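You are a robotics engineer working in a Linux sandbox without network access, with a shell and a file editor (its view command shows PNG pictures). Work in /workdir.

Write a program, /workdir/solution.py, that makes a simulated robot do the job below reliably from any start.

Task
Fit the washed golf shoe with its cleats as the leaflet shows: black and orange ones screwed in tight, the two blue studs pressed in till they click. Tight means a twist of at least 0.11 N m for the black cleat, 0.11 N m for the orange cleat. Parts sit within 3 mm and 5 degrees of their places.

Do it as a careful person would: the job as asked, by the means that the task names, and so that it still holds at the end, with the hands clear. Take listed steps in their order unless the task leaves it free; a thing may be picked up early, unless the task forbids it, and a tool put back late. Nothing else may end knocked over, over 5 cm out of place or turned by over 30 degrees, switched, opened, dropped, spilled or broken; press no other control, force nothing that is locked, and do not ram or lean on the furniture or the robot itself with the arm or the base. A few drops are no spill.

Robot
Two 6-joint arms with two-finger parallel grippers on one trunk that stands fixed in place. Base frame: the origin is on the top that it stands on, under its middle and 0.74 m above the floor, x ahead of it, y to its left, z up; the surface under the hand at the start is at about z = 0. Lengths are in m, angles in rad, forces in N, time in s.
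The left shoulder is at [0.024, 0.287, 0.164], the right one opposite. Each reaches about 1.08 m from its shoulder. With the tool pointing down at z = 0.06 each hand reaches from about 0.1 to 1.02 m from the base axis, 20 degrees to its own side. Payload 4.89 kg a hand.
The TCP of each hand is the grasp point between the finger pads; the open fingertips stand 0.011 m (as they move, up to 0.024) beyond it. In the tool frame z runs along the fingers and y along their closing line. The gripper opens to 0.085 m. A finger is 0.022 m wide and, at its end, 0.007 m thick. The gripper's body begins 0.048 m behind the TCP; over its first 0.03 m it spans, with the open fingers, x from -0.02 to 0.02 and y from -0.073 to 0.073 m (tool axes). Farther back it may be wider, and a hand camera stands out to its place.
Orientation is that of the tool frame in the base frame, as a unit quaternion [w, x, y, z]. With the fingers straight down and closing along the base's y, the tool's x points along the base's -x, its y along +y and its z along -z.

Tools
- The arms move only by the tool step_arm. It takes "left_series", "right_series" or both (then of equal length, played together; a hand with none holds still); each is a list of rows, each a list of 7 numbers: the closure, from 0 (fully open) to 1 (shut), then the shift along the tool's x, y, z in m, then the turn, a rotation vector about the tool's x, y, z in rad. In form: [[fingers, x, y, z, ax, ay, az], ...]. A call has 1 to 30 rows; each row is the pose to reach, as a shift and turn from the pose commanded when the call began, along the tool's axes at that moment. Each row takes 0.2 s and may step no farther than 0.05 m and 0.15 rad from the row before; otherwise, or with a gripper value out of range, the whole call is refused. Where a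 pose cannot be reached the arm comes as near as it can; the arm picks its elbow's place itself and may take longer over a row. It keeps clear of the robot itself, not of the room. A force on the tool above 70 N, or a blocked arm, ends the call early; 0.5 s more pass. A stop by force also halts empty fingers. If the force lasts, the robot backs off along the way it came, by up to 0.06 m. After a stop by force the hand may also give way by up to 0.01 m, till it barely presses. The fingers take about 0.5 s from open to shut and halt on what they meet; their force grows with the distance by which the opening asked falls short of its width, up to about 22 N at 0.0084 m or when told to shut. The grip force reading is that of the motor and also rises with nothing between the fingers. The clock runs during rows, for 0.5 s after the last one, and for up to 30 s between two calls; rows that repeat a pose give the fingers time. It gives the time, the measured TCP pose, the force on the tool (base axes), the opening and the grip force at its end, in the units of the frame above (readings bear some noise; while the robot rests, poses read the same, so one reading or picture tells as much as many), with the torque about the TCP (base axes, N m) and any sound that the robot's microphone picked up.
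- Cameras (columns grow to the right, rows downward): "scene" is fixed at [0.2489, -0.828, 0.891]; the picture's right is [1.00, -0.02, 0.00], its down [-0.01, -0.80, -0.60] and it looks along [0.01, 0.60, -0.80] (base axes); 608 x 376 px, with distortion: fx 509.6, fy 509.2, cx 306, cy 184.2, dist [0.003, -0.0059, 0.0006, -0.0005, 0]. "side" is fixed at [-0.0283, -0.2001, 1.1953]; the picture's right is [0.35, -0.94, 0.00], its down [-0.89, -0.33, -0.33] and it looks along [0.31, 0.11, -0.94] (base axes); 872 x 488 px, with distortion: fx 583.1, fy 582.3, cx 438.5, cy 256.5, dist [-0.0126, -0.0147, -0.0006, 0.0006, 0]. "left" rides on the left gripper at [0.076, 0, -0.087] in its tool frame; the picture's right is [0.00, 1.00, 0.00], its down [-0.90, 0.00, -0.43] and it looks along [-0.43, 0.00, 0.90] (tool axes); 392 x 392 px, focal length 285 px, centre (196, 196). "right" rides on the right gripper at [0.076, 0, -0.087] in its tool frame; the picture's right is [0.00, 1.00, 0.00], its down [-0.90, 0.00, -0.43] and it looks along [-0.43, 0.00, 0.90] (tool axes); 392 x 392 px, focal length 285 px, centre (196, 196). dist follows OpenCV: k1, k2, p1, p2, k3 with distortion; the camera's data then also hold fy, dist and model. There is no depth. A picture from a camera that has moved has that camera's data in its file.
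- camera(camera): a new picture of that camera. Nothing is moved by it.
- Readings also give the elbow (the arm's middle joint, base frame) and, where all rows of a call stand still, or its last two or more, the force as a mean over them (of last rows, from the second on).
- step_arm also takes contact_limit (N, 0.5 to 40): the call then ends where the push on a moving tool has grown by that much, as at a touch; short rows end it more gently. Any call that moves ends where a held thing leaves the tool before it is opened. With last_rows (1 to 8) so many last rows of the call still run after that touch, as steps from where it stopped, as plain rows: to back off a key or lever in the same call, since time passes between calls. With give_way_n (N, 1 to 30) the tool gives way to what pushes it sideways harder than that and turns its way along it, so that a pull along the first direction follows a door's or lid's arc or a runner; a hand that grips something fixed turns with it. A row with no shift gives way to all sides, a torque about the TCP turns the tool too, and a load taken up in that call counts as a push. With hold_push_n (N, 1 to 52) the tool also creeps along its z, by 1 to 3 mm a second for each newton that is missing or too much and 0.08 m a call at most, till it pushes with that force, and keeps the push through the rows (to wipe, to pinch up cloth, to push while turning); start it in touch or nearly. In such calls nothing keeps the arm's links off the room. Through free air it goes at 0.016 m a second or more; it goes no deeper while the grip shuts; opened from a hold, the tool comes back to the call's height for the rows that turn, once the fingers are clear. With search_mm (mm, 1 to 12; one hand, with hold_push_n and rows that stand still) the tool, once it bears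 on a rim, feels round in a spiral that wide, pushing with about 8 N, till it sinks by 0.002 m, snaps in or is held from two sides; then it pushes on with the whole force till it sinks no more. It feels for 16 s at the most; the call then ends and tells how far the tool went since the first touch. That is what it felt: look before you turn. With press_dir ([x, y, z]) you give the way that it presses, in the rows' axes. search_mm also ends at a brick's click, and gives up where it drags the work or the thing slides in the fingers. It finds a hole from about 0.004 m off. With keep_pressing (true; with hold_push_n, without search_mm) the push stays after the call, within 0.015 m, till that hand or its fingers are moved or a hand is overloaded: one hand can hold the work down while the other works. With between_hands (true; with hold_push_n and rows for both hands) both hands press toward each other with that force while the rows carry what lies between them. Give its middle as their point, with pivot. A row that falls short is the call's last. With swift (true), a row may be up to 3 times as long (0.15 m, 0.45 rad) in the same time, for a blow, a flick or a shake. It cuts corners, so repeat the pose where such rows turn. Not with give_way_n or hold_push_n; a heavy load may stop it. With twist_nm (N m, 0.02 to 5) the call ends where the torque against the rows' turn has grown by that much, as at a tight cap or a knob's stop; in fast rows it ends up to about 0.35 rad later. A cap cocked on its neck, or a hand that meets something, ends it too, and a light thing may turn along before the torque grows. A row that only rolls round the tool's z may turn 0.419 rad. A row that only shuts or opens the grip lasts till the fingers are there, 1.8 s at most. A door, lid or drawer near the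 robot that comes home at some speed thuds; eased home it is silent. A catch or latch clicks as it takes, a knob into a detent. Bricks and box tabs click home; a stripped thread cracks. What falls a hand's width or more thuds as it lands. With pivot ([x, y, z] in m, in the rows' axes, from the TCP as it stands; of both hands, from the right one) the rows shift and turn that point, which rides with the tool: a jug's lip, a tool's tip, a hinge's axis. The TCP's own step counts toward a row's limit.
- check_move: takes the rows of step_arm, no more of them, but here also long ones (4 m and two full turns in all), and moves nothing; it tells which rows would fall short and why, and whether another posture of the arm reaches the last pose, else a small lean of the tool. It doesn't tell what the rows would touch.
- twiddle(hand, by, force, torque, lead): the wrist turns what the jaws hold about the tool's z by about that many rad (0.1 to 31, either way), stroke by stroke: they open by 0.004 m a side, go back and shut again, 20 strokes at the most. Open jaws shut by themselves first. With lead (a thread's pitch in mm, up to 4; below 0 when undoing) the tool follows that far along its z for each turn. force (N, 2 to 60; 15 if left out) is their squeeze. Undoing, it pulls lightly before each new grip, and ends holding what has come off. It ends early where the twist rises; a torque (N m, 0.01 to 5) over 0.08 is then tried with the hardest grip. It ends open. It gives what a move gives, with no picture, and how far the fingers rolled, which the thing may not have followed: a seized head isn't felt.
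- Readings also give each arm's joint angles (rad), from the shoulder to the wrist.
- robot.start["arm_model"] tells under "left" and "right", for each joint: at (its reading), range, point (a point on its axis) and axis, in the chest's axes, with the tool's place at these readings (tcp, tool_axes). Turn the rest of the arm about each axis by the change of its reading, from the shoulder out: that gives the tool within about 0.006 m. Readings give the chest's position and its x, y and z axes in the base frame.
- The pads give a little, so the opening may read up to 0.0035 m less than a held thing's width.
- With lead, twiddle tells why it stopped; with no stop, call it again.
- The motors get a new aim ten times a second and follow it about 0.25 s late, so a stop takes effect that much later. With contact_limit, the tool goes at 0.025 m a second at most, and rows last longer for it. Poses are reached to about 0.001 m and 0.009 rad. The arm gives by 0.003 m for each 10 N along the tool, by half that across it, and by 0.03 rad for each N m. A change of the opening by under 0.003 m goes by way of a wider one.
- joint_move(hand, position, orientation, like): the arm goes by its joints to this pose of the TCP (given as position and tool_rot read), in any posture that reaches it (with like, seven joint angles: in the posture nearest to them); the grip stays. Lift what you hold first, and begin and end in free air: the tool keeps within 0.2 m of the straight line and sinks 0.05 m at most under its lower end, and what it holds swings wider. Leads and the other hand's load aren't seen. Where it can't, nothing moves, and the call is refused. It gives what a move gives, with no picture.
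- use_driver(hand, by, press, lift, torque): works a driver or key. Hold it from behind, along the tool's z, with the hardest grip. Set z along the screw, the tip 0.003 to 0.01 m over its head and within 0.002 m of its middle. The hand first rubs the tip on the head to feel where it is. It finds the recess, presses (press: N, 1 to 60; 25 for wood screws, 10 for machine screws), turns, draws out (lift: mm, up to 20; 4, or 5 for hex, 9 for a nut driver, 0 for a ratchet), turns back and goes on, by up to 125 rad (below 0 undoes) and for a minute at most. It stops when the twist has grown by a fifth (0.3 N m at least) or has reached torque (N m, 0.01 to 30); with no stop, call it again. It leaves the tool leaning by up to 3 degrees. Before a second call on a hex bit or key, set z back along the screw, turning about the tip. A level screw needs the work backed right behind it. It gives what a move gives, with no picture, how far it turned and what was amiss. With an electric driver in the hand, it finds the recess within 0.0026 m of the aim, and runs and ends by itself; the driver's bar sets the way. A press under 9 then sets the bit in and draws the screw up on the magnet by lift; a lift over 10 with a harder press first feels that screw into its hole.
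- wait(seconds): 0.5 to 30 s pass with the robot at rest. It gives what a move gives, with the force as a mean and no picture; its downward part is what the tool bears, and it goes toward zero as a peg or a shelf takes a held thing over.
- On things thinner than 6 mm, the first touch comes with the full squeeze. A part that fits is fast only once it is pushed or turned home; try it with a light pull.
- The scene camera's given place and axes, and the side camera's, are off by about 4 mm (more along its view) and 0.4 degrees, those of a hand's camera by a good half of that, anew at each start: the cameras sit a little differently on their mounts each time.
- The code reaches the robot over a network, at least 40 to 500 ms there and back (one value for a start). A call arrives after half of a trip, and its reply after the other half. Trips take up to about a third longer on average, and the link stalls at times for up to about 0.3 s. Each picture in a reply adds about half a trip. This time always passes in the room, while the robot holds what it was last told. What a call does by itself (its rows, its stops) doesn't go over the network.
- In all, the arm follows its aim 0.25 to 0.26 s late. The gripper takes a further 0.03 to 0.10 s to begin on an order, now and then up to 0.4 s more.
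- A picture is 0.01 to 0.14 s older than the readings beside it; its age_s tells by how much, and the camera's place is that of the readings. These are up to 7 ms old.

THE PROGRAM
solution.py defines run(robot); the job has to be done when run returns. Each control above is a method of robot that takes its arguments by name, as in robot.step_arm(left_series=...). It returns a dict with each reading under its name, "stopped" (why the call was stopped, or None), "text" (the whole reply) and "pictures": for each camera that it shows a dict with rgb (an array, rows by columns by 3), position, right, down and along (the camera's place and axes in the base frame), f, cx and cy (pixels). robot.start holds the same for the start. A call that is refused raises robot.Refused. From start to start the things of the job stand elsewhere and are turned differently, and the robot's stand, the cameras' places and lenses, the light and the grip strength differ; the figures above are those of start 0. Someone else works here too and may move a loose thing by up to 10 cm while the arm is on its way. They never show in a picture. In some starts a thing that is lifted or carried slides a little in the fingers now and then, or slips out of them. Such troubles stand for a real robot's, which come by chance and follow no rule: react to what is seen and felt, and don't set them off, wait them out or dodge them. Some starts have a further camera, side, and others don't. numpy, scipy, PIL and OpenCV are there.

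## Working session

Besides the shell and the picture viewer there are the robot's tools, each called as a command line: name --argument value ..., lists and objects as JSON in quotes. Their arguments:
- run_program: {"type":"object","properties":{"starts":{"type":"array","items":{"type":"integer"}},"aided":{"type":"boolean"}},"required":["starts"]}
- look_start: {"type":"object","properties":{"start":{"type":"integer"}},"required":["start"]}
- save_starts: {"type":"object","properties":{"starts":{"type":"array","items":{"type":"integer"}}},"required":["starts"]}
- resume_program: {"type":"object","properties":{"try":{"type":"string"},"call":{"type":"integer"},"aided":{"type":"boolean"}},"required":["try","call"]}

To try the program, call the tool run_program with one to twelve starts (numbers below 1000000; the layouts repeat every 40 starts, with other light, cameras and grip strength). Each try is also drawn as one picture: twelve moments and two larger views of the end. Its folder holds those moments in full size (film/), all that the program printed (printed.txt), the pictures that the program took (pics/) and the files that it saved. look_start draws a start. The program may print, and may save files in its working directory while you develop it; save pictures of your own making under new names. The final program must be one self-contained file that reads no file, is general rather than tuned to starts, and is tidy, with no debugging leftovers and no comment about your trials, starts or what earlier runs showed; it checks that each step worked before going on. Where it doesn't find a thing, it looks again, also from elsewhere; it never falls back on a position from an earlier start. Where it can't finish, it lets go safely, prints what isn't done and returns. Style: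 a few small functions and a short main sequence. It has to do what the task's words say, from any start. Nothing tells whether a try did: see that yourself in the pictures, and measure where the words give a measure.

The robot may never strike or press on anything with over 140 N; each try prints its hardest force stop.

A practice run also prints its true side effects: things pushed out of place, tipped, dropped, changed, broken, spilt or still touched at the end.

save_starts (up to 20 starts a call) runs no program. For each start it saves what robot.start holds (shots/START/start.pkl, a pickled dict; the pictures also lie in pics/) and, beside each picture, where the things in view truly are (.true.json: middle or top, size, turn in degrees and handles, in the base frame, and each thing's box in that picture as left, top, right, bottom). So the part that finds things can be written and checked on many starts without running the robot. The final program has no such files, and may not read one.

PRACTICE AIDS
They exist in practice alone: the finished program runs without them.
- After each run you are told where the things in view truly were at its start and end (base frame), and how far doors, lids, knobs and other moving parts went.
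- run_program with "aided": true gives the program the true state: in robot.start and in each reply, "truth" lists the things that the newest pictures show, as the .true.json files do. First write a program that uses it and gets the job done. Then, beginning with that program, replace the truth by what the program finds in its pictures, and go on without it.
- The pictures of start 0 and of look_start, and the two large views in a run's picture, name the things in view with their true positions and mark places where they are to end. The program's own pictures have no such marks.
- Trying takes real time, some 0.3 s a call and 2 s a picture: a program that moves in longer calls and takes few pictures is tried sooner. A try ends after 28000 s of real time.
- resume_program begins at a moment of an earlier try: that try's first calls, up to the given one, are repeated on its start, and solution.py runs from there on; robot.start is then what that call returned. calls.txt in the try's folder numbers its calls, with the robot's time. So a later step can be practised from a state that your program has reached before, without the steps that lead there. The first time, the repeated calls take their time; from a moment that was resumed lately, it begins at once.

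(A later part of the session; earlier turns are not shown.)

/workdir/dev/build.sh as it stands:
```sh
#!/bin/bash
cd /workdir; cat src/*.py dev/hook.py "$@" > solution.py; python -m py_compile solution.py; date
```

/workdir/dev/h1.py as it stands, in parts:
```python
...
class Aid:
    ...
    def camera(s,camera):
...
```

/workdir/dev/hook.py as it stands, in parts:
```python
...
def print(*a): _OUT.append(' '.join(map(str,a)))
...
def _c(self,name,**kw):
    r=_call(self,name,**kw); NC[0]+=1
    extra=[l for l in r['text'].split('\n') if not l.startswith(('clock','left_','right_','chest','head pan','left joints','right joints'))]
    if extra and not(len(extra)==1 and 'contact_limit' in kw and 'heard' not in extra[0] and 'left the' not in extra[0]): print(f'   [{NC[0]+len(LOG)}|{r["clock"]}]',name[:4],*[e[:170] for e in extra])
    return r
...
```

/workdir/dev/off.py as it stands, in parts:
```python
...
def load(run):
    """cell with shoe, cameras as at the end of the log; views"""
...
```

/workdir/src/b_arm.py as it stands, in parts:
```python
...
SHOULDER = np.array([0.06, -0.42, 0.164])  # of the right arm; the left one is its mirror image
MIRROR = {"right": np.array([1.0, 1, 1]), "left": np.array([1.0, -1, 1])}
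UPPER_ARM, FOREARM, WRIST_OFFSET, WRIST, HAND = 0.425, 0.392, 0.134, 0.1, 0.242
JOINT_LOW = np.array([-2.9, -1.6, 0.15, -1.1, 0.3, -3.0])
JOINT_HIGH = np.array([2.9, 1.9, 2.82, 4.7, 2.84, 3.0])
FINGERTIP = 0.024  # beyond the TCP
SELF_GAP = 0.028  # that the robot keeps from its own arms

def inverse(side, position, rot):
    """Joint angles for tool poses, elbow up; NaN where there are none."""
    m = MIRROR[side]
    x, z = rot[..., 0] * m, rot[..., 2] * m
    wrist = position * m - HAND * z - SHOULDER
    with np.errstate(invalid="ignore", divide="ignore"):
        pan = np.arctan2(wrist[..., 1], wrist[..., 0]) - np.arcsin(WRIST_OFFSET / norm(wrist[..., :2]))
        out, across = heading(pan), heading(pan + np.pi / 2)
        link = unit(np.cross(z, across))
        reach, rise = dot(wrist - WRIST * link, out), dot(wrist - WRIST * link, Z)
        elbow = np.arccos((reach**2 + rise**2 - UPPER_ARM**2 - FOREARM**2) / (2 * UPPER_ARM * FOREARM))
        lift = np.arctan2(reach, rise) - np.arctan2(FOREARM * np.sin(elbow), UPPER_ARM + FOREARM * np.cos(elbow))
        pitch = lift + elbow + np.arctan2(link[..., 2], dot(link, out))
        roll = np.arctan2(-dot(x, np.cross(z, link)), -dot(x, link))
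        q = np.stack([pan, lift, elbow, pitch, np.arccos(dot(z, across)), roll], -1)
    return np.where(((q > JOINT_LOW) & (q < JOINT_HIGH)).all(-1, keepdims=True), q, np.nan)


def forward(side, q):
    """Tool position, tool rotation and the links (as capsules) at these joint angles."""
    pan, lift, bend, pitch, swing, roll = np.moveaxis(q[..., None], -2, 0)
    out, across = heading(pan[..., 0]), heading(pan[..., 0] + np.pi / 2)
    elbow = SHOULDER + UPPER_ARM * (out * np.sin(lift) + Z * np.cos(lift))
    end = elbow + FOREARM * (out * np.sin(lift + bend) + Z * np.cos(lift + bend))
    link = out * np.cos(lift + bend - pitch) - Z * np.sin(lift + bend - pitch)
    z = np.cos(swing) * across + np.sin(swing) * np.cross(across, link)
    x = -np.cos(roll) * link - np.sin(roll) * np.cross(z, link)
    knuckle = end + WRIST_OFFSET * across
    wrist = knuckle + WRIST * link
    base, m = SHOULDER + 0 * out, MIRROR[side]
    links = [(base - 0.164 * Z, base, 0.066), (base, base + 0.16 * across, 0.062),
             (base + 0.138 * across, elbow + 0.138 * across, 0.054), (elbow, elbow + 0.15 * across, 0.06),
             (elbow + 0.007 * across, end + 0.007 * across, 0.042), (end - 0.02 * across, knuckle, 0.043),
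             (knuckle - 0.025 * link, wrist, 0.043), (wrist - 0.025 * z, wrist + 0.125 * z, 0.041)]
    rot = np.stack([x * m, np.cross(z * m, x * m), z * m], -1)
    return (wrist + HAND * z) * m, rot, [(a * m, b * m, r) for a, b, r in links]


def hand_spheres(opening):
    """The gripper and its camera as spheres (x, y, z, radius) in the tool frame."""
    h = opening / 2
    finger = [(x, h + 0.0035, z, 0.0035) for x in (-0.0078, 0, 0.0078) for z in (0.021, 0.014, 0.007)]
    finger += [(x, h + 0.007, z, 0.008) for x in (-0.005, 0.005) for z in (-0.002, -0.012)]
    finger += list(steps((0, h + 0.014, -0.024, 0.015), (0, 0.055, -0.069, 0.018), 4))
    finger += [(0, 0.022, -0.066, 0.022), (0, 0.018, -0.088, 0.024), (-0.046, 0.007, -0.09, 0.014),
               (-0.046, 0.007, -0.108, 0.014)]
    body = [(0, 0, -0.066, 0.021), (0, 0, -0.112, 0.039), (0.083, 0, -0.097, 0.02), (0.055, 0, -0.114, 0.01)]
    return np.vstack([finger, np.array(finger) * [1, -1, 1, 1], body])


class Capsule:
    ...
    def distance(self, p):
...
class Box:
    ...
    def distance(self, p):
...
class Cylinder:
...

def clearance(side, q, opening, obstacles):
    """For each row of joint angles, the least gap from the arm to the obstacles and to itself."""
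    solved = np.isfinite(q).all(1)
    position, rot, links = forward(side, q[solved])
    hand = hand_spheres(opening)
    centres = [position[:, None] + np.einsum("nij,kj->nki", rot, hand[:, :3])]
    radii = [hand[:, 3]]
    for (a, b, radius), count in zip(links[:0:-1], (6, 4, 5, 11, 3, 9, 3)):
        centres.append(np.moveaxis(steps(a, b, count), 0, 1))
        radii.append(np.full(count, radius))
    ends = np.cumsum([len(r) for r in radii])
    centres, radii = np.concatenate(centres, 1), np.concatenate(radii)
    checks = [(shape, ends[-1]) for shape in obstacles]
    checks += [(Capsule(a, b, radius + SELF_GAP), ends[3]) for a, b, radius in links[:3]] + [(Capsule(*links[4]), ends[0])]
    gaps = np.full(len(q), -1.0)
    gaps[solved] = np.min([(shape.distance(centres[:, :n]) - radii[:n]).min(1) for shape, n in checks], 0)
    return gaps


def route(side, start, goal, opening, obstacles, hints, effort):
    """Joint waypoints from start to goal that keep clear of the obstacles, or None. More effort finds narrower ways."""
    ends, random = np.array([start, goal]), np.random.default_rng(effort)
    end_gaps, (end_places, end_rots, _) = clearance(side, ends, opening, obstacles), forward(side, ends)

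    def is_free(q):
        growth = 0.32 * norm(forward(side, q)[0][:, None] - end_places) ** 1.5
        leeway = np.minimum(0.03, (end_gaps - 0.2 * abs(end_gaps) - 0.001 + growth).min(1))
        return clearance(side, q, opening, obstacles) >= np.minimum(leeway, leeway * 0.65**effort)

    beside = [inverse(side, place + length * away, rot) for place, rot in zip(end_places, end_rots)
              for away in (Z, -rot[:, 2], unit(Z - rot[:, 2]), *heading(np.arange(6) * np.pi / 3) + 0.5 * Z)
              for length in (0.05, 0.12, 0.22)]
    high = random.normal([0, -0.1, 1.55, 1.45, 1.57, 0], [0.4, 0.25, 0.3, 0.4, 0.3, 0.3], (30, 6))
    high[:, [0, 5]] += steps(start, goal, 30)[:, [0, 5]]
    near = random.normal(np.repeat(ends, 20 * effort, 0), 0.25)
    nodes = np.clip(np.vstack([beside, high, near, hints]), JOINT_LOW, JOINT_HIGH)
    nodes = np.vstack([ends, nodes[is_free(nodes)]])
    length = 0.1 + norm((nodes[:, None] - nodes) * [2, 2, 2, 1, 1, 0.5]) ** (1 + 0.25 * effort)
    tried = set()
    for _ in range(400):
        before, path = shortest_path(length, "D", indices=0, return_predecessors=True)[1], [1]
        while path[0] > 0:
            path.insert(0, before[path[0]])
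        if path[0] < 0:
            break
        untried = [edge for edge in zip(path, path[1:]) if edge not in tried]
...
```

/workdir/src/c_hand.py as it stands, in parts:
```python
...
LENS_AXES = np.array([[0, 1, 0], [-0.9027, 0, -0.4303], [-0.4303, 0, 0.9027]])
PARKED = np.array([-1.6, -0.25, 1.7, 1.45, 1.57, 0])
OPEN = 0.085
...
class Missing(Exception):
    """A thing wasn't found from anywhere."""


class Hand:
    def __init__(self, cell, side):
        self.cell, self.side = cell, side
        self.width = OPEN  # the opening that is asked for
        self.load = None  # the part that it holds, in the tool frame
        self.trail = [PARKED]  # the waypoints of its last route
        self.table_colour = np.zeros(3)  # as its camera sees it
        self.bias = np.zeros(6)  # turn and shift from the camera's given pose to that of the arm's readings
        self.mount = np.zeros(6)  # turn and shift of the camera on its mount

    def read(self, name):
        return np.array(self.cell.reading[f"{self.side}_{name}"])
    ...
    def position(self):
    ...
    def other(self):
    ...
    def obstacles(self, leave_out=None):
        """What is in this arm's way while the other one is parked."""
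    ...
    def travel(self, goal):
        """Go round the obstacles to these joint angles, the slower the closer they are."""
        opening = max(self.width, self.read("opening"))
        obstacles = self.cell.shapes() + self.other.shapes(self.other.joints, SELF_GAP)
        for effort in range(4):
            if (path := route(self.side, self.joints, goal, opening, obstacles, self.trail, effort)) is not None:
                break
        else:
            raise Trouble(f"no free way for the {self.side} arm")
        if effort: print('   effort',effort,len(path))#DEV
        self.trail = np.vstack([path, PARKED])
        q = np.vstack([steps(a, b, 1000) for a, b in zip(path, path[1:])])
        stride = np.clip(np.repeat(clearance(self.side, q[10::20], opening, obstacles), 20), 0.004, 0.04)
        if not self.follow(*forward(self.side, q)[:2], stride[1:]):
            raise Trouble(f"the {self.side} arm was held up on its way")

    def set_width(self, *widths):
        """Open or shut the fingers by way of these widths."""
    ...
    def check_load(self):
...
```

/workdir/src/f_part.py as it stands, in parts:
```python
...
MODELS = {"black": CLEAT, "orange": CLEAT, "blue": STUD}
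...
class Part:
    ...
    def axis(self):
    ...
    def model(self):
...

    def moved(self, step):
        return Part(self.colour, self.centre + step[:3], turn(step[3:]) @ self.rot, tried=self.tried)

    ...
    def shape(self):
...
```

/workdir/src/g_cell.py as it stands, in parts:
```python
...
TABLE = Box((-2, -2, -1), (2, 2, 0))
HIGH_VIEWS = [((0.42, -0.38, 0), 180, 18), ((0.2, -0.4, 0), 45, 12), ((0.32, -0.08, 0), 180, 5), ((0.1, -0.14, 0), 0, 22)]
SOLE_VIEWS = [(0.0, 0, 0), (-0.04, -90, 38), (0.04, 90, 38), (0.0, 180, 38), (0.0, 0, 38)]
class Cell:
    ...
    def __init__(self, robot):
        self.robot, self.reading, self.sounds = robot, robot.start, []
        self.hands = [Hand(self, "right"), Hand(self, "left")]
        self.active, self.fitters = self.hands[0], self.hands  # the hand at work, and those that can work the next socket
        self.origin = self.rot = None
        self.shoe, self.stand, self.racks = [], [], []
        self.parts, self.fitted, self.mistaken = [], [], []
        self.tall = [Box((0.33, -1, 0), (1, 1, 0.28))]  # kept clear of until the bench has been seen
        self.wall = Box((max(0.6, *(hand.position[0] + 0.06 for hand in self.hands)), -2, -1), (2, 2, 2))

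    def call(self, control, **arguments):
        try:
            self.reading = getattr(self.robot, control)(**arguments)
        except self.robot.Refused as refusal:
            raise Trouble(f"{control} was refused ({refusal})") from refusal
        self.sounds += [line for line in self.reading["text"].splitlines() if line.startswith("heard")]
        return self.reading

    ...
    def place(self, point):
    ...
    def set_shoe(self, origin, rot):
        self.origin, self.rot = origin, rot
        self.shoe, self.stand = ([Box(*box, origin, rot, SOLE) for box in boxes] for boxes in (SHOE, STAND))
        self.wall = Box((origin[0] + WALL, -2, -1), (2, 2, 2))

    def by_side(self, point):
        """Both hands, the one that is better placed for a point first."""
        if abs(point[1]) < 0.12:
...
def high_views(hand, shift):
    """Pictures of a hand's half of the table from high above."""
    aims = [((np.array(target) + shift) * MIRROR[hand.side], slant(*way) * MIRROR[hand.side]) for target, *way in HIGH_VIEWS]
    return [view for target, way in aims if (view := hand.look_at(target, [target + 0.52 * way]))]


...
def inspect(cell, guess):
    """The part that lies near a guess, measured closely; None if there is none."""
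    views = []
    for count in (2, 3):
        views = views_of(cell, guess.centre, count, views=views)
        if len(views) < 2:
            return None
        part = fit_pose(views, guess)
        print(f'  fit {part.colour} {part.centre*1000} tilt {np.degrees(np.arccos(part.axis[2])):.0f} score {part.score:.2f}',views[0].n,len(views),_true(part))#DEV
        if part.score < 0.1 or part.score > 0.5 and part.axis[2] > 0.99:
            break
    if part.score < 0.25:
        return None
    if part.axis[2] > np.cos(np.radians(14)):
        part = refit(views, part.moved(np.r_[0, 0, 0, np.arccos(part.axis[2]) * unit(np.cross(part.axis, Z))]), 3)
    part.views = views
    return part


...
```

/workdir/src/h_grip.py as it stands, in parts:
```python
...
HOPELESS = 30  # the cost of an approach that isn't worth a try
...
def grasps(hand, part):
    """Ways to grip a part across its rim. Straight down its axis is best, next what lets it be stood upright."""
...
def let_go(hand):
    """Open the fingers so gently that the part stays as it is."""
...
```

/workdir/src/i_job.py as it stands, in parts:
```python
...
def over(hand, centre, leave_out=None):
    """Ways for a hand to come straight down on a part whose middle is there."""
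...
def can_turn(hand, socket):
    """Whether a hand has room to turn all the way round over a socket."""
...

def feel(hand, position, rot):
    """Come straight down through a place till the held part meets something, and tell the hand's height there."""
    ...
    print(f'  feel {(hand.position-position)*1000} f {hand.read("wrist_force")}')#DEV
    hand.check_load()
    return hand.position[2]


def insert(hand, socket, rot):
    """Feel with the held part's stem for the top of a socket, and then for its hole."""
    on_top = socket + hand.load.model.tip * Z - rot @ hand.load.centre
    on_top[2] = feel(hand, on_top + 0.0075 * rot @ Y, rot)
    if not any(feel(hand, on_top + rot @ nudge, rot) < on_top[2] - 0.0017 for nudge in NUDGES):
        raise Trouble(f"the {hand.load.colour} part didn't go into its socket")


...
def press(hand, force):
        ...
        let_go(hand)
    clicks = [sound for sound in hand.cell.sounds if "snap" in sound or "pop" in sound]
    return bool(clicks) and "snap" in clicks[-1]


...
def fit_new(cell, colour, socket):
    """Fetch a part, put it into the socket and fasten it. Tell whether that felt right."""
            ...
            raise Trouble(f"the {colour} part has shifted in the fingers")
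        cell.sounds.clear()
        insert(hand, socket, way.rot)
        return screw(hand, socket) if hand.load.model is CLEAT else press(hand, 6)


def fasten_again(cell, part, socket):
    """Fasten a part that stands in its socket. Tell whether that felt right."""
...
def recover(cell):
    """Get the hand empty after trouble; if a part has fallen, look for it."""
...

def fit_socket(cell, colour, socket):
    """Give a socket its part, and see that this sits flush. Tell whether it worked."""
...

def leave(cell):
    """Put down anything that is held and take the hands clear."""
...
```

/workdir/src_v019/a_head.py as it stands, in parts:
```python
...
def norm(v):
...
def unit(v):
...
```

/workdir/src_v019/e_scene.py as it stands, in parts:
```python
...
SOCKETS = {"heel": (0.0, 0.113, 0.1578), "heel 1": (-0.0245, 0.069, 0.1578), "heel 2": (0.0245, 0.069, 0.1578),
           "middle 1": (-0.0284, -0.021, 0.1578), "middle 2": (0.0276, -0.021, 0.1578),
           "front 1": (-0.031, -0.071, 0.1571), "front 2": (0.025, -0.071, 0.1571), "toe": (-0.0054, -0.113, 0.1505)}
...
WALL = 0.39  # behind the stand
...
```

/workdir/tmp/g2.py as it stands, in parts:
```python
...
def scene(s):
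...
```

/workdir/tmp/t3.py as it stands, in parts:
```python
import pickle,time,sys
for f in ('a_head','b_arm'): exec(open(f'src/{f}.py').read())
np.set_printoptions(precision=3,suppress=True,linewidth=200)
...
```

```bash
cd /workdir && cat tmp/c1.py; echo; cat tmp/c3.py; grep -n -i "blocked\|70 N\|force on the tool was\|lean\|hardest" runs/020_start64/out.txt | head -8 | cut -c1-260
```

```text
exec(open('dev/off.py').read())
import io,contextlib
np.set_printoptions(precision=3)
LN=['base','shoulder','upper','elbow','forearm','w1','w2','w3']
def setup(run,n):
    with contextlib.redirect_stdout(io.StringIO()):
        cell,V=load(run); furnish(cell,V)
    cell.reading=V[n].read; h=V[n].hand
    fitted=[Part('black',np.array(t['centre'])) for t in V[n].now if 'cleat' in t['name'] and 'rack' not in t['name'] and .15<t['centre'][2]<.17]
    ob=[TABLE,cell.wall]+MAST+cell.shoe+cell.stand+cell.tall+[p.shape() for p in fitted]+h.other.shapes(h.other.joints)
    names=['table','wall','foot','bracket','pole','head','heel','mid','toe','col','plate','tabs']+['tall']*len(cell.tall)+['fitted']*len(fitted)+['other']*9
    return cell,V,h,ob,names
def rep(h,Q,ob,names,k=4):
    out=[]
    for i,q in enumerate(Q):
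        p,r,links=forward(h.side,q)
        for (a,b,rad),ln in zip(links[1:],LN[1:]):
            P=steps(a,b,30)
            for o,n in zip(ob,names):
                d=o.distance(P)-rad; out.append((round(1000*float(d.min()),1),ln,n,i,int(d.argmin())))
    out.sort(); seen=set(); res=[]
    for o in out:
        if o[1:3] not in seen: seen.add(o[1:3]); res.append(o)
    return res[:k]
if __name__=='__main__':
    cell,V,h,ob,names=setup('runs/020_start64',60)
    tgt=np.array([145.3,27.6,24.7])/1000
    print('64 standoff',h.joints,rep(h,[h.joints],ob,names))
    for d in ((0.1,-6.7,4.3),(0,0,0)):
        q=inverse(h.side,tgt+np.array(d)/1000,h.rot); print('64',q,rep(h,[q],ob,names))
    cell,V,h,ob,names=setup('runs/020_start76',37)
    print('76',V[36].read['clock'],V[37].read['clock'],h.joints,rep(h,[h.joints],ob,names))
    for run,n in (('runs/020_start76',37),('runs/020_start45',30),('runs/020_start119',33),('runs/020_start119',34)):
        cell,V,h,ob,names=setup(run,n); g=h.joints; cell.reading=V[n-1].read; s=h.joints
        print(run,n,V[n-1].read['clock'],V[n].read['clock'],s,g)
        print('   straight',rep(h,steps(s,g,20),ob,names),'\n   end',rep(h,[g],ob,names))

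__name__='x'
exec(open('tmp/c1.py').read())
def cyl(c,ax,lo,hi,r):
    u=unit(np.cross(ax,[.3,.5,.81])); v=np.cross(ax,u); t=np.arange(24)*np.pi/12
    return np.array([c+ax*s+r*(np.cos(t)[:,None]*u+np.sin(t)[:,None]*v) for s in np.linspace(lo,hi,7)]).reshape(-1,3)
def hull(side,q):
    p,r,L=forward(side,q); elbow=L[3][0]; ac=unit(L[3][1]-L[3][0]); end=L[4][1]-.007*ac
    A=cyl(elbow,ac,-.04,.0745,.056); B=cyl(end,ac,-.055,.07,.039)
    return steps(A,B,25).reshape(-1,3)
def hgap(h,q,ob,names):
    P=hull(h.side,q); return min((round(1000*float(o.distance(P).min()),1),n) for o,n in zip(ob,names))
cell,V,h,ob,names=setup('runs/020_start64',60)
tgt=np.array([145.3,27.6,24.7])/1000
print('64',[hgap(h,q,ob,names) for q in (h.joints,inverse(h.side,tgt+np.array((0.1,-6.7,4.3))/1000,h.rot))])
for run,n in (('runs/020_start76',37),('runs/020_start45',30),('runs/020_start119',33)):
    cell,V,h,ob,names=setup(run,n); print(run,hgap(h,h.joints,ob,names))
for s in (2,9,46,64,76,52,45,51,68,75):
    cell,V,h,ob,names=setup(f'runs/020_start{s}',25); R=[]
    for v in V[8:]:
        cell.reading=v.read; R.append((*hgap(v.hand,v.hand.joints,ob[:-9],names),v.n))
    print(s,sorted(R)[:4]); del V,cell
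83:   [249|950.0] step the left forearm leant on something, up to 70 N hardest press of base, trunk or arm so far: 70 N stops so far: 1 stopped in row 15 (left hand): the arm was blocked (forearm on something outside); the commanded pose is now the measured on
85:   [250|953.0] step the left forearm leant on something, up to 5 N hardest press of base, trunk or arm so far: 70 N stops so far: 1
87:   [251|960.0] step hardest press of base, trunk or arm so far: 70 N stops so far: 1
88:   [252|964.6] step hardest press of base, trunk or arm so far: 70 N stops so far: 1
89:   [253|969.0] step hardest press of base, trunk or arm so far: 70 N stops so far: 1
90:   [255|973.4] step hardest press of base, trunk or arm so far: 70 N stops so far: 1
91:   [256|977.0] step hardest press of base, trunk or arm so far: 70 N stops so far: 1
93:   [258|985.6] step hardest press of base, trunk or arm so far: 70 N stops so far: 1
```

```bash
cd /workdir && sed -n 78,87p runs/020_start64/out.txt | cut -c1-250; timeout 500 python tmp/c1.py 2>&1 | cut -c1-330; python - <<'E'
import pickle
T=pickle.load(open('tmp/truth40.pkl','rb'))
for t in T[24]: print(t['name'],t['centre'],t.get('size'),t.get('yaw'))
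E
```

```text
  put down [-0.7  0.3 -0.1] tilt 0
  fit orange [148.9  44.2  10.3] tilt 4 score 0.57 58 2 TRUE d [-0.1  0.2  0.3] tilt 0
   effort 3 4
  close_in left cost 7.6 at [145.3  27.6  24.7] z [ 20.5  90.4 -37.5] t=946.3
    shows 60 off 0.6 [ 0.4  0.3 -1.5] score 0.61
   [249|950.0] step the left forearm leant on something, up to 70 N hardest press of base, trunk or arm so far: 70 N stops so far: 1 stopped in row 15 (left hand): the arm was blocked (forearm on something outside); the commanded pose is now the meas
  stopped [ 0.1 -6.7  4.3] f [ 0.3 -0.2  0.2]
   [250|953.0] step the left forearm leant on something, up to 5 N hardest press of base, trunk or arm so far: 70 N stops so far: 1
Trying again: the fingers met something on their way to the orange part.
   [251|960.0] step hardest press of base, trunk or arm so far: 70 N stops so far: 1
64 standoff [ 1.326  0.766  1.477  1.098  1.998 -0.197] [(24.6, 'w3', 'toe', 0, 29), (25.4, 'w1', 'toe', 0, 0), (28.6, 'forearm', 'toe', 0, 29), (37.2, 'elbow', 'pole', 0, 29)]
64 [ 1.293  0.721  1.618  1.201  2.027 -0.214] [(10.1, 'w1', 'toe', 0, 0), (11.1, 'forearm', 'toe', 0, 29), (15.2, 'w3', 'toe', 0, 28), (15.8, 'w3', 'mid', 0, 29)]
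64 [ 1.29   0.716  1.643  1.222  2.03  -0.215] [(5.8, 'w1', 'toe', 0, 0), (6.8, 'forearm', 'toe', 0, 29), (11.2, 'w1', 'mid', 0, 0), (14.1, 'w3', 'mid', 0, 29)]
76 557.6 572.5 [0.45  0.478 1.876 1.344 1.422 0.049] [(11.1, 'w1', 'tall', 0, 0), (26.0, 'forearm', 'tall', 0, 29), (55.8, 'w3', 'tall', 0, 15), (57.4, 'w2', 'tall', 0, 29)]
runs/020_start76 37 557.6 572.5 [ 0.005  0.07   2.232  1.527  1.229 -1.204] [0.45  0.478 1.876 1.344 1.422 0.049]
   straight [(1.6, 'w3', 'tall', 12, 0), (8.0, 'w2', 'tall', 12, 29), (11.1, 'w1', 'tall', 19, 0), (26.0, 'forearm', 'tall', 19, 29)] 
   end [(11.1, 'w1', 'tall', 0, 0), (26.0, 'forearm', 'tall', 0, 29), (55.8, 'w3', 'tall', 0, 15), (57.4, 'w2', 'tall', 0, 29)]
runs/020_start45 30 289.0 297.7 [0.654 0.555 1.52  1.562 1.456 2.639] [ 0.326  0.356  1.993  1.923  0.934 -0.815]
   straight [(-0.7, 'w1', 'tall', 13, 0), (9.2, 'forearm', 'tall', 15, 29), (61.7, 'w3', 'tall', 19, 0), (71.6, 'w2', 'tall', 19, 21)] 
   end [(22.1, 'w1', 'tall', 0, 0), (24.4, 'forearm', 'tall', 0, 29), (61.7, 'w3', 'tall', 0, 0), (71.6, 'w2', 'tall', 0, 21)]
runs/020_start119 33 343.0 381.7 [0.297 0.424 2.361 2.251 0.532 1.154] [ 0.876  0.988  0.908  0.929  1.728 -1.361]
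   straight [(-89.4, 'w3', 'tall', 8, 0), (-84.6, 'w2', 'tall', 8, 29), (-70.1, 'w1', 'tall', 11, 0), (-64.0, 'forearm', 'tall', 13, 29)] 
   end [(27.4, 'forearm', 'tall', 0, 25), (30.5, 'w1', 'tall', 0, 0), (59.9, 'w3', 'heel', 0, 29), (64.4, 'w1', 'wall', 0, 0)]
runs/020_start119 34 381.7 389.8 [ 0.876  0.988  0.908  0.929  1.728 -1.361] [ 0.391  0.11   2.169  2.227  1.112 -1.73 ]
   straight [(-16.8, 'w3', 'tall', 10, 29), (-9.2, 'w2', 'tall', 10, 29), (-6.1, 'w1', 'tall', 3, 3), (-3.0, 'forearm', 'tall', 3, 29)] 
   end [(56.8, 'w3', 'tall', 0, 29), (73.8, 'w3', 'toe', 0, 29), (90.6, 'w3', 'mid', 0, 29), (96.5, 'w2', 'tall', 0, 29)]
black cleat [0.299, 0.301, 0.01] [0.024, 0.024, 0.019] 26.0
black cleat [0.067, 0.243, 0.01] [0.024, 0.024, 0.019] 175.0
black cleat [0.286, -0.303, 0.01] [0.024, 0.024, 0.019] -170.0
black cleat [0.072, 0.041, 0.01] [0.024, 0.024, 0.019] 173.0
orange cleat [0.149, 0.044, 0.01] [0.024, 0.024, 0.019] -173.0
orange cleat [0.274, -0.103, 0.01] [0.024, 0.024, 0.019] -81.0
blue push-in stud [0.289, 0.089, 0.009] [0.018, 0.018, 0.018] -48.0
blue push-in stud [0.22, -0.127, 0.009] [0.018, 0.018, 0.018] 10.0
leaflet [0.475, -0.325, 0.133] [0.42, 0.193, 0.265] -80.0
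golf shoe [0.208, 0.019, 0.105] [0.284, 0.1, 0.106] -90.0
```

```bash
cd /workdir && cp -r src src_v020 && grep -h "heard" runs/0[12]*/out.txt | sed 's/.*heard: //; s/ stopped.*//; s/ hardest.*//; s/ fingers.*//' | sort | uniq -c | sort -rn | head; python - <<'E'
import re
s=open('src/b_arm.py').read()
a=s.index('def inverse(side'); b=s.index('def hand_spheres'); c=s.index('def clearance(side')
head,geo,shapes,rest=s[:a],s[a:b],s[b:c],s[c:]
body=geo+rest
body=body.replace('def inverse(side, ','def inverse(self, ').replace('def forward(side, ','def forward(self, ').replace('def clearance(side, ','def clearance(self, ').replace('def route(side, ','def route(self, ')
for f in('inverse','forward','clearance'): body=body.replace(f'{f}(side, ',f'self.{f}(')
body=body.replace('MIRROR[side]','self.mirror').replace('\n\n\n','\n\n').replace('q > JOINT_LOW','q > self.low').replace('JOINT_LOW, JOINT_HIGH','self.low, JOINT_HIGH')
body=''.join('    '+l if l.strip() else l for l in body.splitlines(True))
cls='''class Arm:
    """Where an arm's links are, and how it gets round things."""

    def __init__(self, side):
        self.side, self.mirror = side, np.array([1.0, 1 if side == "right" else -1, 1])
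        self.low = np.r_[SAFE_PAN, JOINT_LOW[1:]]

    def limit_pan(self, obstacles):
        """Let the arm swing outward only so far that the shoulder's housing stays clear of these obstacles."""
        pans = np.linspace(SAFE_PAN, JOINT_LOW[0], 100)
        _, end, radius = self.forward(pans[:, None] * np.eye(6)[0])[2][1]
        gaps = np.min([shape.distance(end) for shape in obstacles], 0) - radius
        self.low[0] = pans[gaps < 0.015].max(initial=JOINT_LOW[0])

'''
head=head.replace('MIRROR = {"right": np.array([1.0, 1, 1]), "left": np.array([1.0, -1, 1])}\n','')
head=head.replace('FINGERTIP =','SAFE_PAN = -0.15  # up to here the shoulder\'s housing keeps behind the work\nFINGERTIP =')
s=head+shapes+cls+body
s=s.replace('(elbow + 0.007 * across, end + 0.007 * across, 0.042)','(elbow + 0.007 * across, end + 0.007 * across + 0.03 * (elbow - end), 0.075)')
s=s.replace('[(Capsule(*links[4]), ends[0])]','[(Capsule(*links[4][:2], 0.042), ends[0])]')
s=s.replace('''        nodes = np.vstack([ends, nodes[is_free(nodes)]])
''','''        usual = norm(self.inverse(*self.forward(nodes)[:2]) - nodes) < 0.001
        nodes = np.vstack([ends, nodes[usual & is_free(nodes)]])
''')
open('src/b_arm.py','w').write(s)
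for f in 'c_hand d_view e_scene f_part g_cell h_grip i_job'.split():
    s=open(f'src/{f}.py').read()
    s=re.sub(r'\b(inverse|forward|clearance|route)\((self|hand)\.side, ',r'\2.\1(',s)
    s=s.replace('MIRROR[hand.side]','hand.mirror').replace('Missing','GiveUp')
    open(f'src/{f}.py','w').write(s)
def sub(f,*pairs):
    s=open(f).read()
    for a,b in zip(pairs[::2],pairs[1::2]):
        assert s.count(a)==1,(f,a,s.count(a)); s=s.replace(a,b)
    open(f,'w').write(s)
open('dev/sub.py','w').write('''def sub(f,*pairs):
    s=open(f).read()
    for a,b in zip(pairs[::2],pairs[1::2]):
        assert s.count(a)==1,(f,a,s.count(a)); s=s.replace(a,b)
    open(f,'w').write(s)
''')
sub('src/c_hand.py','class Hand:\n    def __init__(self, cell, side):\n        self.cell, self.side = cell, side\n','class Hand(Arm):\n    """An arm with its gripper and camera."""\n\n    def __init__(self, cell, side):\n        super().__init__(side)\n        self.cell = cell\n',
 'PARKED = np.array([-1.6, -0.25, 1.7, 1.45, 1.57, 0])','PARKED = np.array([1.57, -0.6, 1.65, 1.05, 1.57, 0])',
 '''"""A thing wasn't found from anywhere."""''','''"""The job can't go on."""''')
sub('src/g_cell.py','[((0.42, -0.38, 0), 180, 18), ((0.2, -0.4, 0), 45, 12),','[((0.42, -0.38, 0), 130, 18), ((0.2, -0.4, 0), 57, 18),',
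 '        self.wall = Box((origin[0] + WALL, -2, -1), (2, 2, 2))\n','        self.wall = Box((origin[0] + WALL, -2, -1), (2, 2, 2))\n        for hand in self.hands:\n            hand.limit_pan(self.shoe)\n',
 'np.arccos(part.axis[2]) * unit(np.cross(part.axis, Z))]','np.cross(part.axis, Z)]')
E
sed -n 62,175p src/b_arm.py
```

```text
     24 snap
      2 pop
      1 thud

    def __init__(self, side):
        self.side, self.mirror = side, np.array([1.0, 1 if side == "right" else -1, 1])
        self.low = np.r_[SAFE_PAN, JOINT_LOW[1:]]

    def limit_pan(self, obstacles):
        """Let the arm swing outward only so far that the shoulder's housing stays clear of these obstacles."""
        pans = np.linspace(SAFE_PAN, JOINT_LOW[0], 100)
        _, end, radius = self.forward(pans[:, None] * np.eye(6)[0])[2][1]
        gaps = np.min([shape.distance(end) for shape in obstacles], 0) - radius
        self.low[0] = pans[gaps < 0.015].max(initial=JOINT_LOW[0])

    def inverse(self, position, rot):
        """Joint angles for tool poses, elbow up; NaN where there are none."""
        m = self.mirror
        x, z = rot[..., 0] * m, rot[..., 2] * m
        wrist = position * m - HAND * z - SHOULDER
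        with np.errstate(invalid="ignore", divide="ignore"):
            pan = np.arctan2(wrist[..., 1], wrist[..., 0]) - np.arcsin(WRIST_OFFSET / norm(wrist[..., :2]))
            out, across = heading(pan), heading(pan + np.pi / 2)
            link = unit(np.cross(z, across))
            reach, rise = dot(wrist - WRIST * link, out), dot(wrist - WRIST * link, Z)
            elbow = np.arccos((reach**2 + rise**2 - UPPER_ARM**2 - FOREARM**2) / (2 * UPPER_ARM * FOREARM))
            lift = np.arctan2(reach, rise) - np.arctan2(FOREARM * np.sin(elbow), UPPER_ARM + FOREARM * np.cos(elbow))
            pitch = lift + elbow + np.arctan2(link[..., 2], dot(link, out))
            roll = np.arctan2(-dot(x, np.cross(z, link)), -dot(x, link))
            q = np.stack([pan, lift, elbow, pitch, np.arccos(dot(z, across)), roll], -1)
        return np.where(((q > self.low) & (q < JOINT_HIGH)).all(-1, keepdims=True), q, np.nan)

    def forward(self, q):
        """Tool position, tool rotation and the links (as capsules) at these joint angles."""
        pan, lift, bend, pitch, swing, roll = np.moveaxis(q[..., None], -2, 0)
        out, across = heading(pan[..., 0]), heading(pan[..., 0] + np.pi / 2)
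        elbow = SHOULDER + UPPER_ARM * (out * np.sin(lift) + Z * np.cos(lift))
        end = elbow + FOREARM * (out * np.sin(lift + bend) + Z * np.cos(lift + bend))
        link = out * np.cos(lift + bend - pitch) - Z * np.sin(lift + bend - pitch)
        z = np.cos(swing) * across + np.sin(swing) * np.cross(across, link)
        x = -np.cos(roll) * link - np.sin(roll) * np.cross(z, link)
        knuckle = end + WRIST_OFFSET * across
        wrist = knuckle + WRIST * link
        base, m = SHOULDER + 0 * out, self.mirror
        links = [(base - 0.164 * Z, base, 0.066), (base, base + 0.16 * across, 0.062),
                 (base + 0.138 * across, elbow + 0.138 * across, 0.054), (elbow, elbow + 0.15 * across, 0.06),
                 (elbow + 0.007 * across, end + 0.007 * across + 0.03 * (elbow - end), 0.075), (end - 0.02 * across, knuckle, 0.043),
                 (knuckle - 0.025 * link, wrist, 0.043), (wrist - 0.025 * z, wrist + 0.125 * z, 0.041)]
        rot = np.stack([x * m, np.cross(z * m, x * m), z * m], -1)
        return (wrist + HAND * z) * m, rot, [(a * m, b * m, r) for a, b, r in links]

    def clearance(self, q, opening, obstacles):
        """For each row of joint angles, the least gap from the arm to the obstacles and to itself."""
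        solved = np.isfinite(q).all(1)
        position, rot, links = self.forward(q[solved])
        hand = hand_spheres(opening)
        centres = [position[:, None] + np.einsum("nij,kj->nki", rot, hand[:, :3])]
        radii = [hand[:, 3]]
        for (a, b, radius), count in zip(links[:0:-1], (6, 4, 5, 11, 3, 9, 3)):
            centres.append(np.moveaxis(steps(a, b, count), 0, 1))
            radii.append(np.full(count, radius))
        ends = np.cumsum([len(r) for r in radii])
        centres, radii = np.concatenate(centres, 1), np.concatenate(radii)
        checks = [(shape, ends[-1]) for shape in obstacles]
        checks += [(Capsule(a, b, radius + SELF_GAP), ends[3]) for a, b, radius in links[:3]] + [(Capsule(*links[4][:2], 0.042), ends[0])]
        gaps = np.full(len(q), -1.0)
        gaps[solved] = np.min([(shape.distance(centres[:, :n]) - radii[:n]).min(1) for shape, n in checks], 0)
        return gaps

    def route(self, start, goal, opening, obstacles, hints, effort):
        """Joint waypoints from start to goal that keep clear of the obstacles, or None. More effort finds narrower ways."""
        ends, random = np.array([start, goal]), np.random.default_rng(effort)
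        end_gaps, (end_places, end_rots, _) = self.clearance(ends, opening, obstacles), self.forward(ends)

        def is_free(q):
            growth = 0.32 * norm(self.forward(q)[0][:, None] - end_places) ** 1.5
            leeway = np.minimum(0.03, (end_gaps - 0.2 * abs(end_gaps) - 0.001 + growth).min(1))
            return self.clearance(q, opening, obstacles) >= np.minimum(leeway, leeway * 0.65**effort)

        beside = [self.inverse(place + length * away, rot) for place, rot in zip(end_places, end_rots)
                  for away in (Z, -rot[:, 2], unit(Z - rot[:, 2]), *heading(np.arange(6) * np.pi / 3) + 0.5 * Z)
                  for length in (0.05, 0.12, 0.22)]
        high = random.normal([0, -0.1, 1.55, 1.45, 1.57, 0], [0.4, 0.25, 0.3, 0.4, 0.3, 0.3], (30, 6))
        high[:, [0, 5]] += steps(start, goal, 30)[:, [0, 5]]
        near = random.normal(np.repeat(ends, 20 * effort, 0), 0.25)
        nodes = np.clip(np.vstack([beside, high, near, hints]), self.low, JOINT_HIGH)
        usual = norm(self.inverse(*self.forward(nodes)[:2]) - nodes) < 0.001
        nodes = np.vstack([ends, nodes[usual & is_free(nodes)]])
        length = 0.1 + norm((nodes[:, None] - nodes) * [2, 2, 2, 1, 1, 0.5]) ** (1 + 0.25 * effort)
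        tried = set()
        for _ in range(400):
            before, path = shortest_path(length, "D", indices=0, return_predecessors=True)[1], [1]
            while path[0] > 0:
                path.insert(0, before[path[0]])
            if path[0] < 0:
                break
            untried = [edge for edge in zip(path, path[1:]) if edge not in tried]
            if not untried:
                return nodes[path]
            for a, b in untried:
                tried |= {(a, b), (b, a)}
                if not is_free(steps(nodes[a], nodes[b], int(40 * norm(nodes[a] - nodes[b])) + 8)).all():
                    length[a, b] = length[b, a] = np.inf
        return None
```

```bash
cd /workdir && python - <<'E'
exec(open('dev/sub.py').read())
sub('src/b_arm.py','nodes = np.clip(np.vstack([beside, high, near, hints]), self.low, JOINT_HIGH)','nodes = np.clip(np.vstack([beside, high, near, hints]), self.low + 0.01, JOINT_HIGH - 0.01)',
'''                 (elbow + 0.007 * across, end + 0.007 * across + 0.03 * (elbow - end), 0.075), (end - 0.02 * across, knuckle, 0.043),
                 (knuckle - 0.025 * link, wrist, 0.043), (wrist - 0.025 * z, wrist + 0.125 * z, 0.041)]
''','''                 (elbow + 0.007 * across, 0.03 * elbow + 0.97 * end + 0.007 * across, 0.075),
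                 (end - 0.02 * across, knuckle, 0.043), (knuckle - 0.025 * link, wrist, 0.043),
                 (wrist - 0.025 * z, wrist + 0.125 * z, 0.041)]
''',
'''        checks = [(shape, ends[-1]) for shape in obstacles]
        checks += [(Capsule(a, b, radius + SELF_GAP), ends[3]) for a, b, radius in links[:3]] + [(Capsule(*links[4][:2], 0.042), ends[0])]
''','''        checks = [(shape, ends[-1]) for shape in obstacles] + [(Capsule(*links[4][:2], 0.042), ends[0])]
        checks += [(Capsule(a, b, radius + SELF_GAP), ends[3]) for a, b, radius in links[:3]]
''')
sub('src/g_cell.py','self.robot, self.reading, self.sounds = robot, robot.start, []\n','self.robot, self.reading = robot, robot.start\n        self.clicks = 0  # how many more things have been heard to snap in than to pop out\n',
'''        self.sounds += [line for line in self.reading["text"].splitlines() if line.startswith("heard")]
''','''        heard = "".join(line for line in self.reading["text"].splitlines() if line.startswith("heard"))
        self.clicks += heard.count("snap") - heard.count("pop")
''')
s=open('src/i_job.py').read()
sub('src/i_job.py','''def feel(hand, position, rot):''','''def check_shoe(cell):
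    """A pop without a stud's snap before it means that the shoe is loose; then a pull would throw it over."""
    if cell.clicks < 0:
        if cell.active.load:
            let_go(cell.active)
        raise GiveUp("the shoe has come off its stand")


def feel(hand, position, rot):''',
'''#DEV
    hand.check_load()
    return hand.position[2]
''','''#DEV
    check_shoe(hand.cell)
    hand.check_load()
    return hand.position[2]
''',
'''    """Feel with the held part's stem for the top of a socket, and then for its hole."""
''','''    """Feel with the held part's stem for the top of a socket, and then, with a yielding grip, for its hole."""
''',
'''    on_top[2] = feel(hand, on_top + 0.0075 * rot @ Y, rot)
''','''    on_top[2] = feel(hand, on_top + 0.0075 * rot @ Y, rot)
    hand.set_width(hand.load.model.width - 0.0045)
''',
'''    clicks = [sound for sound in hand.cell.sounds if "snap" in sound or "pop" in sound]
    return bool(clicks) and "snap" in clicks[-1]
''','''    return hand.cell.clicks > 0
''',
'        cell.sounds.clear()\n','',
s[s.index('def fit_socket'):s.index('def leave')],
'''def in_socket(cell, home):
    """The part that stands in a socket, or None. One that lies there loosely is noted."""
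    seen = inspect(cell, home)
    cell.parts = [part for part in cell.parts if not part.is_near(home)]
    if seen and seen.upright and norm((seen.centre - home.centre)[:2]) < 0.003:
        return seen
    cell.parts += [seen] if seen else []
    return None


def fit_socket(cell, colour, socket):
    """Give a socket its part, and see that this sits flush. Tell whether it worked."""
    home = Part(colour, socket + MODELS[colour].underside * Z)
    cell.fitters = [hand for hand in cell.hands if can_turn(hand, socket)] or cell.hands
    standing, cell.clicks = None, min(cell.clicks, 0)
    for _ in range(14):
        try:
            recover(cell)
            check_shoe(cell)
            if any(part.is_near(home) for part in cell.parts):
                standing = in_socket(cell, home)
            fast = fasten_again(cell, standing, socket) if standing else fit_new(cell, colour, socket)
            standing = home if fast else standing
            seen = in_socket(cell, home)
            if fast and seen and seen.centre[2] < home.centre[2] + 0.002:
                cell.fitted.append(home)
                return True
            standing = seen or (home if fast else None)
        except Trouble as trouble:
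            print(f"Trying again: {trouble}.")
    return False


''')
sub('src/f_part.py','''    def moved(self, step):''','''    def is_near(self, other):
        return self.colour == other.colour and norm(self.centre - other.centre) < 0.015

    def moved(self, step):''')
E
grep -n "0.018\]\|0.012)\|0.008 for" src/g_cell.py
```

```text
85:            known = [p for p in cell.parts + cell.fitted + cell.mistaken if p.colour == colour and norm(p.centre - part.centre) < 0.018]
179:            cell.parts = [p for p in cell.parts if p is not guess and not (part and norm(p.centre - part.centre) < 0.012)]
180:            if part and not any(norm(part.centre - p.centre) < 0.008 for p in cell.fitted):
```

```bash
cd /workdir && python - <<'E'
exec(open('dev/sub.py').read())
sub('src/i_job.py','            standing = home if fast else standing\n','')
sub('src/f_part.py','def is_near(self, other):\n        return self.colour == other.colour and norm(self.centre - other.centre) < 0.015','def is_near(self, other):\n        return self.colour == other.colour and norm(self.centre - other.centre) < 0.018')
sub('src/g_cell.py','known = [p for p in cell.parts + cell.fitted + cell.mistaken if p.colour == colour and norm(p.centre - part.centre) < 0.018]','known = any(map(part.is_near, cell.parts + cell.fitted + cell.mistaken))')
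sub('dev/hook.py',"'left joints','right joints'))]","'left joints','right joints','hardest press','stops so far'))]")
E
cat > tmp/g4.py <<'E'
__name__='x'
exec(open('tmp/g2.py').read())
lo,hi=int(sys.argv[1]),int(sys.argv[2])
for s in range(lo,hi):
    cell=scene(s); out=[]
    for k,p in enumerate(cell.parts):
        o=min(o for h in cell.hands for o in grasps(h,p)); h=o.hand
        txt=f'{o.cost:.1f}{h.side[0]}'
        if o.cost<HOPELESS:
            q=h.inverse(o.standoff,o.rot); ob=h.obstacles()
            for e in range(4):
                if h.route(PARKED,q,.032,ob,[PARKED],e) is not None: break
            else: e='X'
            if e: txt+=f'[{e}]'
        out.append(txt)
    ct=[''.join(h.side[0] for h in cell.hands if can_turn(h,cell.place(p))) or '-' for p in SOCKETS.values()]
    print(s,'%.1f %.1f'%tuple(h.low[0] for h in cell.hands),*out,'|',*ct,flush=True)
E
export OMP_NUM_THREADS=1; (timeout 560 python tmp/g4.py 0 20 > tmp/o1.txt 2>&1 &) ; timeout 560 python tmp/g4.py 20 40 > tmp/o2.txt 2>&1; sleep 5; cat tmp/o1.txt tmp/o2.txt
```

```text
0 -2.9 -2.9 4.7r 1.2l 1.8r 1.3r 1.5r 4.6l 1.6r 5.1r | rl rl rl rl rl rl rl rl
1 -0.2 -2.9 5.4l[2] 1.2r 1.6r 5.5r 4.7r 5.1r 1.6r | rl rl rl rl rl rl rl rl
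2 -2.9 -2.9 1.3l 4.8l 1.2r 5.3r 1.2l 1.3r 1.6r 4.9r | rl rl rl rl rl rl rl rl
3 -2.9 -2.9 1.2r 1.3l 2.2r 1.2r 1.2r 5.1r 1.3l 1.6l | rl rl rl rl rl rl rl rl
4 -2.9 -2.9 1.6r 1.2l 1.6r 1.2r 2.1r 5.0r 1.3l 5.6r | rl rl rl rl rl rl rl rl
5 -2.9 -2.9 4.8r 1.2r 1.5r 1.4r 4.8r 1.4r 1.6r 6.7l[1] | rl rl rl rl rl rl rl rl
6 -0.5 -2.9 1.5r 6.5r 4.7r 5.2r 4.1l 1.7l 1.3l 5.3r | rl rl rl rl rl rl rl rl
7 -2.9 -2.9 4.9r 1.2l 5.0r 1.2r 1.6r 1.5l 1.3l 5.6r | rl rl rl rl rl rl rl rl
8 -2.9 -2.9 4.7l 1.2l 5.1r 1.2r 1.1l 1.2r 1.6r 1.3r | rl rl rl rl rl rl rl rl
9 -2.9 -2.9 4.5r 5.2r 4.8r 1.6l 1.2l 1.3r 1.5r 4.7r | rl rl rl rl rl rl rl rl
10 -2.9 -2.9 4.9r 1.5r 4.9r 5.1r 1.2r 1.2r 1.6r 1.6l | rl rl rl rl rl rl rl rl
11 -0.6 -2.9 1.5r 1.1r 4.8r 6.2r 1.2r 1.9l 1.2l 5.2l | rl rl rl rl rl rl rl rl
12 -2.9 -2.9 1.8r 1.6r 1.6l 1.9l 6.3l 4.8r 5.2r 1.6l | rl rl rl rl rl rl rl rl
13 -2.9 -2.9 1.6r 5.0l 5.0r 5.8r 5.3r[2] 1.3r 5.9l 1.3r | rl rl rl rl rl rl rl rl
14 -2.9 -2.9 5.0r 4.8r 5.0r 4.9r 1.5r 1.4r 1.3l 1.9l | rl rl rl rl rl rl rl rl
15 -2.9 -2.9 1.8r 1.3l 1.3r 1.2r 3.0l 5.0r 1.6l | rl rl rl rl rl rl rl rl
16 -2.9 -2.9 1.3r 1.2l 1.9l 3.2r 1.6l 1.4r 2.9r 1.6l | rl rl rl rl rl rl rl rl
17 -2.9 -2.9 4.9r 1.2l 1.2r 1.2r 1.3l 1.2r 5.0l 5.0r | rl rl rl rl rl rl rl rl
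18 -2.9 -2.9 1.9r 1.5r 4.9r 1.7l 1.6r 1.4r 1.5l 5.3r | rl rl rl rl rl rl rl rl
19 -2.9 -2.9 1.1l 1.3r 1.5r 5.4r 1.5r 5.3r 5.0l 1.5r | rl rl rl rl rl rl rl rl
20 -2.9 -2.9 1.2l 4.7r 1.2r 1.2r 1.5r 2.0r 1.3l 1.9l | rl rl rl rl rl rl rl rl
21 -2.9 -2.9 1.6l 5.1r 5.1r 4.9r 1.3r 1.2r 2.1l 5.0r | rl rl rl rl rl rl rl rl
22 -2.9 -2.9 1.1l 1.5r 4.9r 4.8r 1.2l 5.3r 3.0r 5.1r | rl rl rl rl rl rl rl rl
23 -2.9 -2.9 1.3l 1.2l 3.4r 5.1r 1.2r 1.5l 5.0r 1.7l | rl rl rl rl rl rl rl rl
24 -2.9 -2.9 1.3l 1.6r 1.5l 5.0r[1] 8.0r[X] 4.9r 5.1r 5.3r | rl rl rl rl rl rl rl rl
25 -2.9 -2.9 1.2l 4.8r 2.8r 5.1r 1.3r 1.2r 2.0r 5.2r | rl rl rl rl rl rl rl rl
26 -2.9 -2.9 5.3r 1.2r 2.1r 1.6l 1.5r 5.1l 1.3l 5.3r | rl rl rl rl rl rl rl rl
27 -2.9 -2.9 1.3r 1.2l 5.0r 2.1r 1.2l 1.4r 1.3l 1.6r | rl rl rl rl rl rl rl rl
28 -2.9 -2.9 3.9r 1.2l 1.2r 1.2r 1.2l 1.5l 3.2l 6.0l | rl rl rl rl rl rl rl rl
29 -2.9 -2.9 1.7r 1.3l 1.5l 5.2r 1.2l 5.3r 1.7l 1.6l | rl rl rl rl rl rl rl rl
30 -2.9 -2.9 1.2r 1.2l 5.2r 1.4r 4.9r 5.4r 1.3l 5.6r | rl rl rl rl rl rl rl rl
31 -2.9 -2.9 1.2l 1.9r 5.0r 1.4r 1.5r 5.1r 4.9r 1.3r | rl rl rl rl rl rl rl rl
32 -2.9 -2.9 1.2l 1.3l 5.2r 5.4r[1] 3.3r 4.9r 1.3l 3.2l | rl rl rl rl rl rl rl rl
33 -2.9 -2.9 3.1l 1.5r 5.2r 1.3r 1.3r 1.2r 5.0r 1.7l | rl rl rl rl rl rl rl rl
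34 -2.9 -2.9 3.0r 1.2l 2.0l 1.2r 2.2r 4.7r 5.8r 5.0r | rl rl rl rl rl rl rl rl
35 -2.9 -2.9 1.6r 5.4l 2.0l 5.1r 1.2r 5.8r 1.6r 1.5r | rl rl rl rl rl rl rl rl
36 -0.5 -2.9 6.0l 1.6r 5.6r 4.8r 4.8r 5.1r 1.6r 1.7l | rl rl rl rl rl rl rl rl
37 -2.9 -2.9 1.2r 2.0r 1.2r 4.7r 1.2l 5.4r 1.3l 1.5r | rl rl rl rl rl rl rl rl
38 -2.9 -2.9 1.4r 5.0r 1.7l[2] 1.3r 1.6r 5.2r 1.3l 1.6l | rl rl rl rl rl rl rl rl
39 -2.9 -2.9 9.2r 1.4l 6.0l 8.7l 1.7r 1.5l 5.7r 1.6l | rl rl rl rl rl rl rl rl
```

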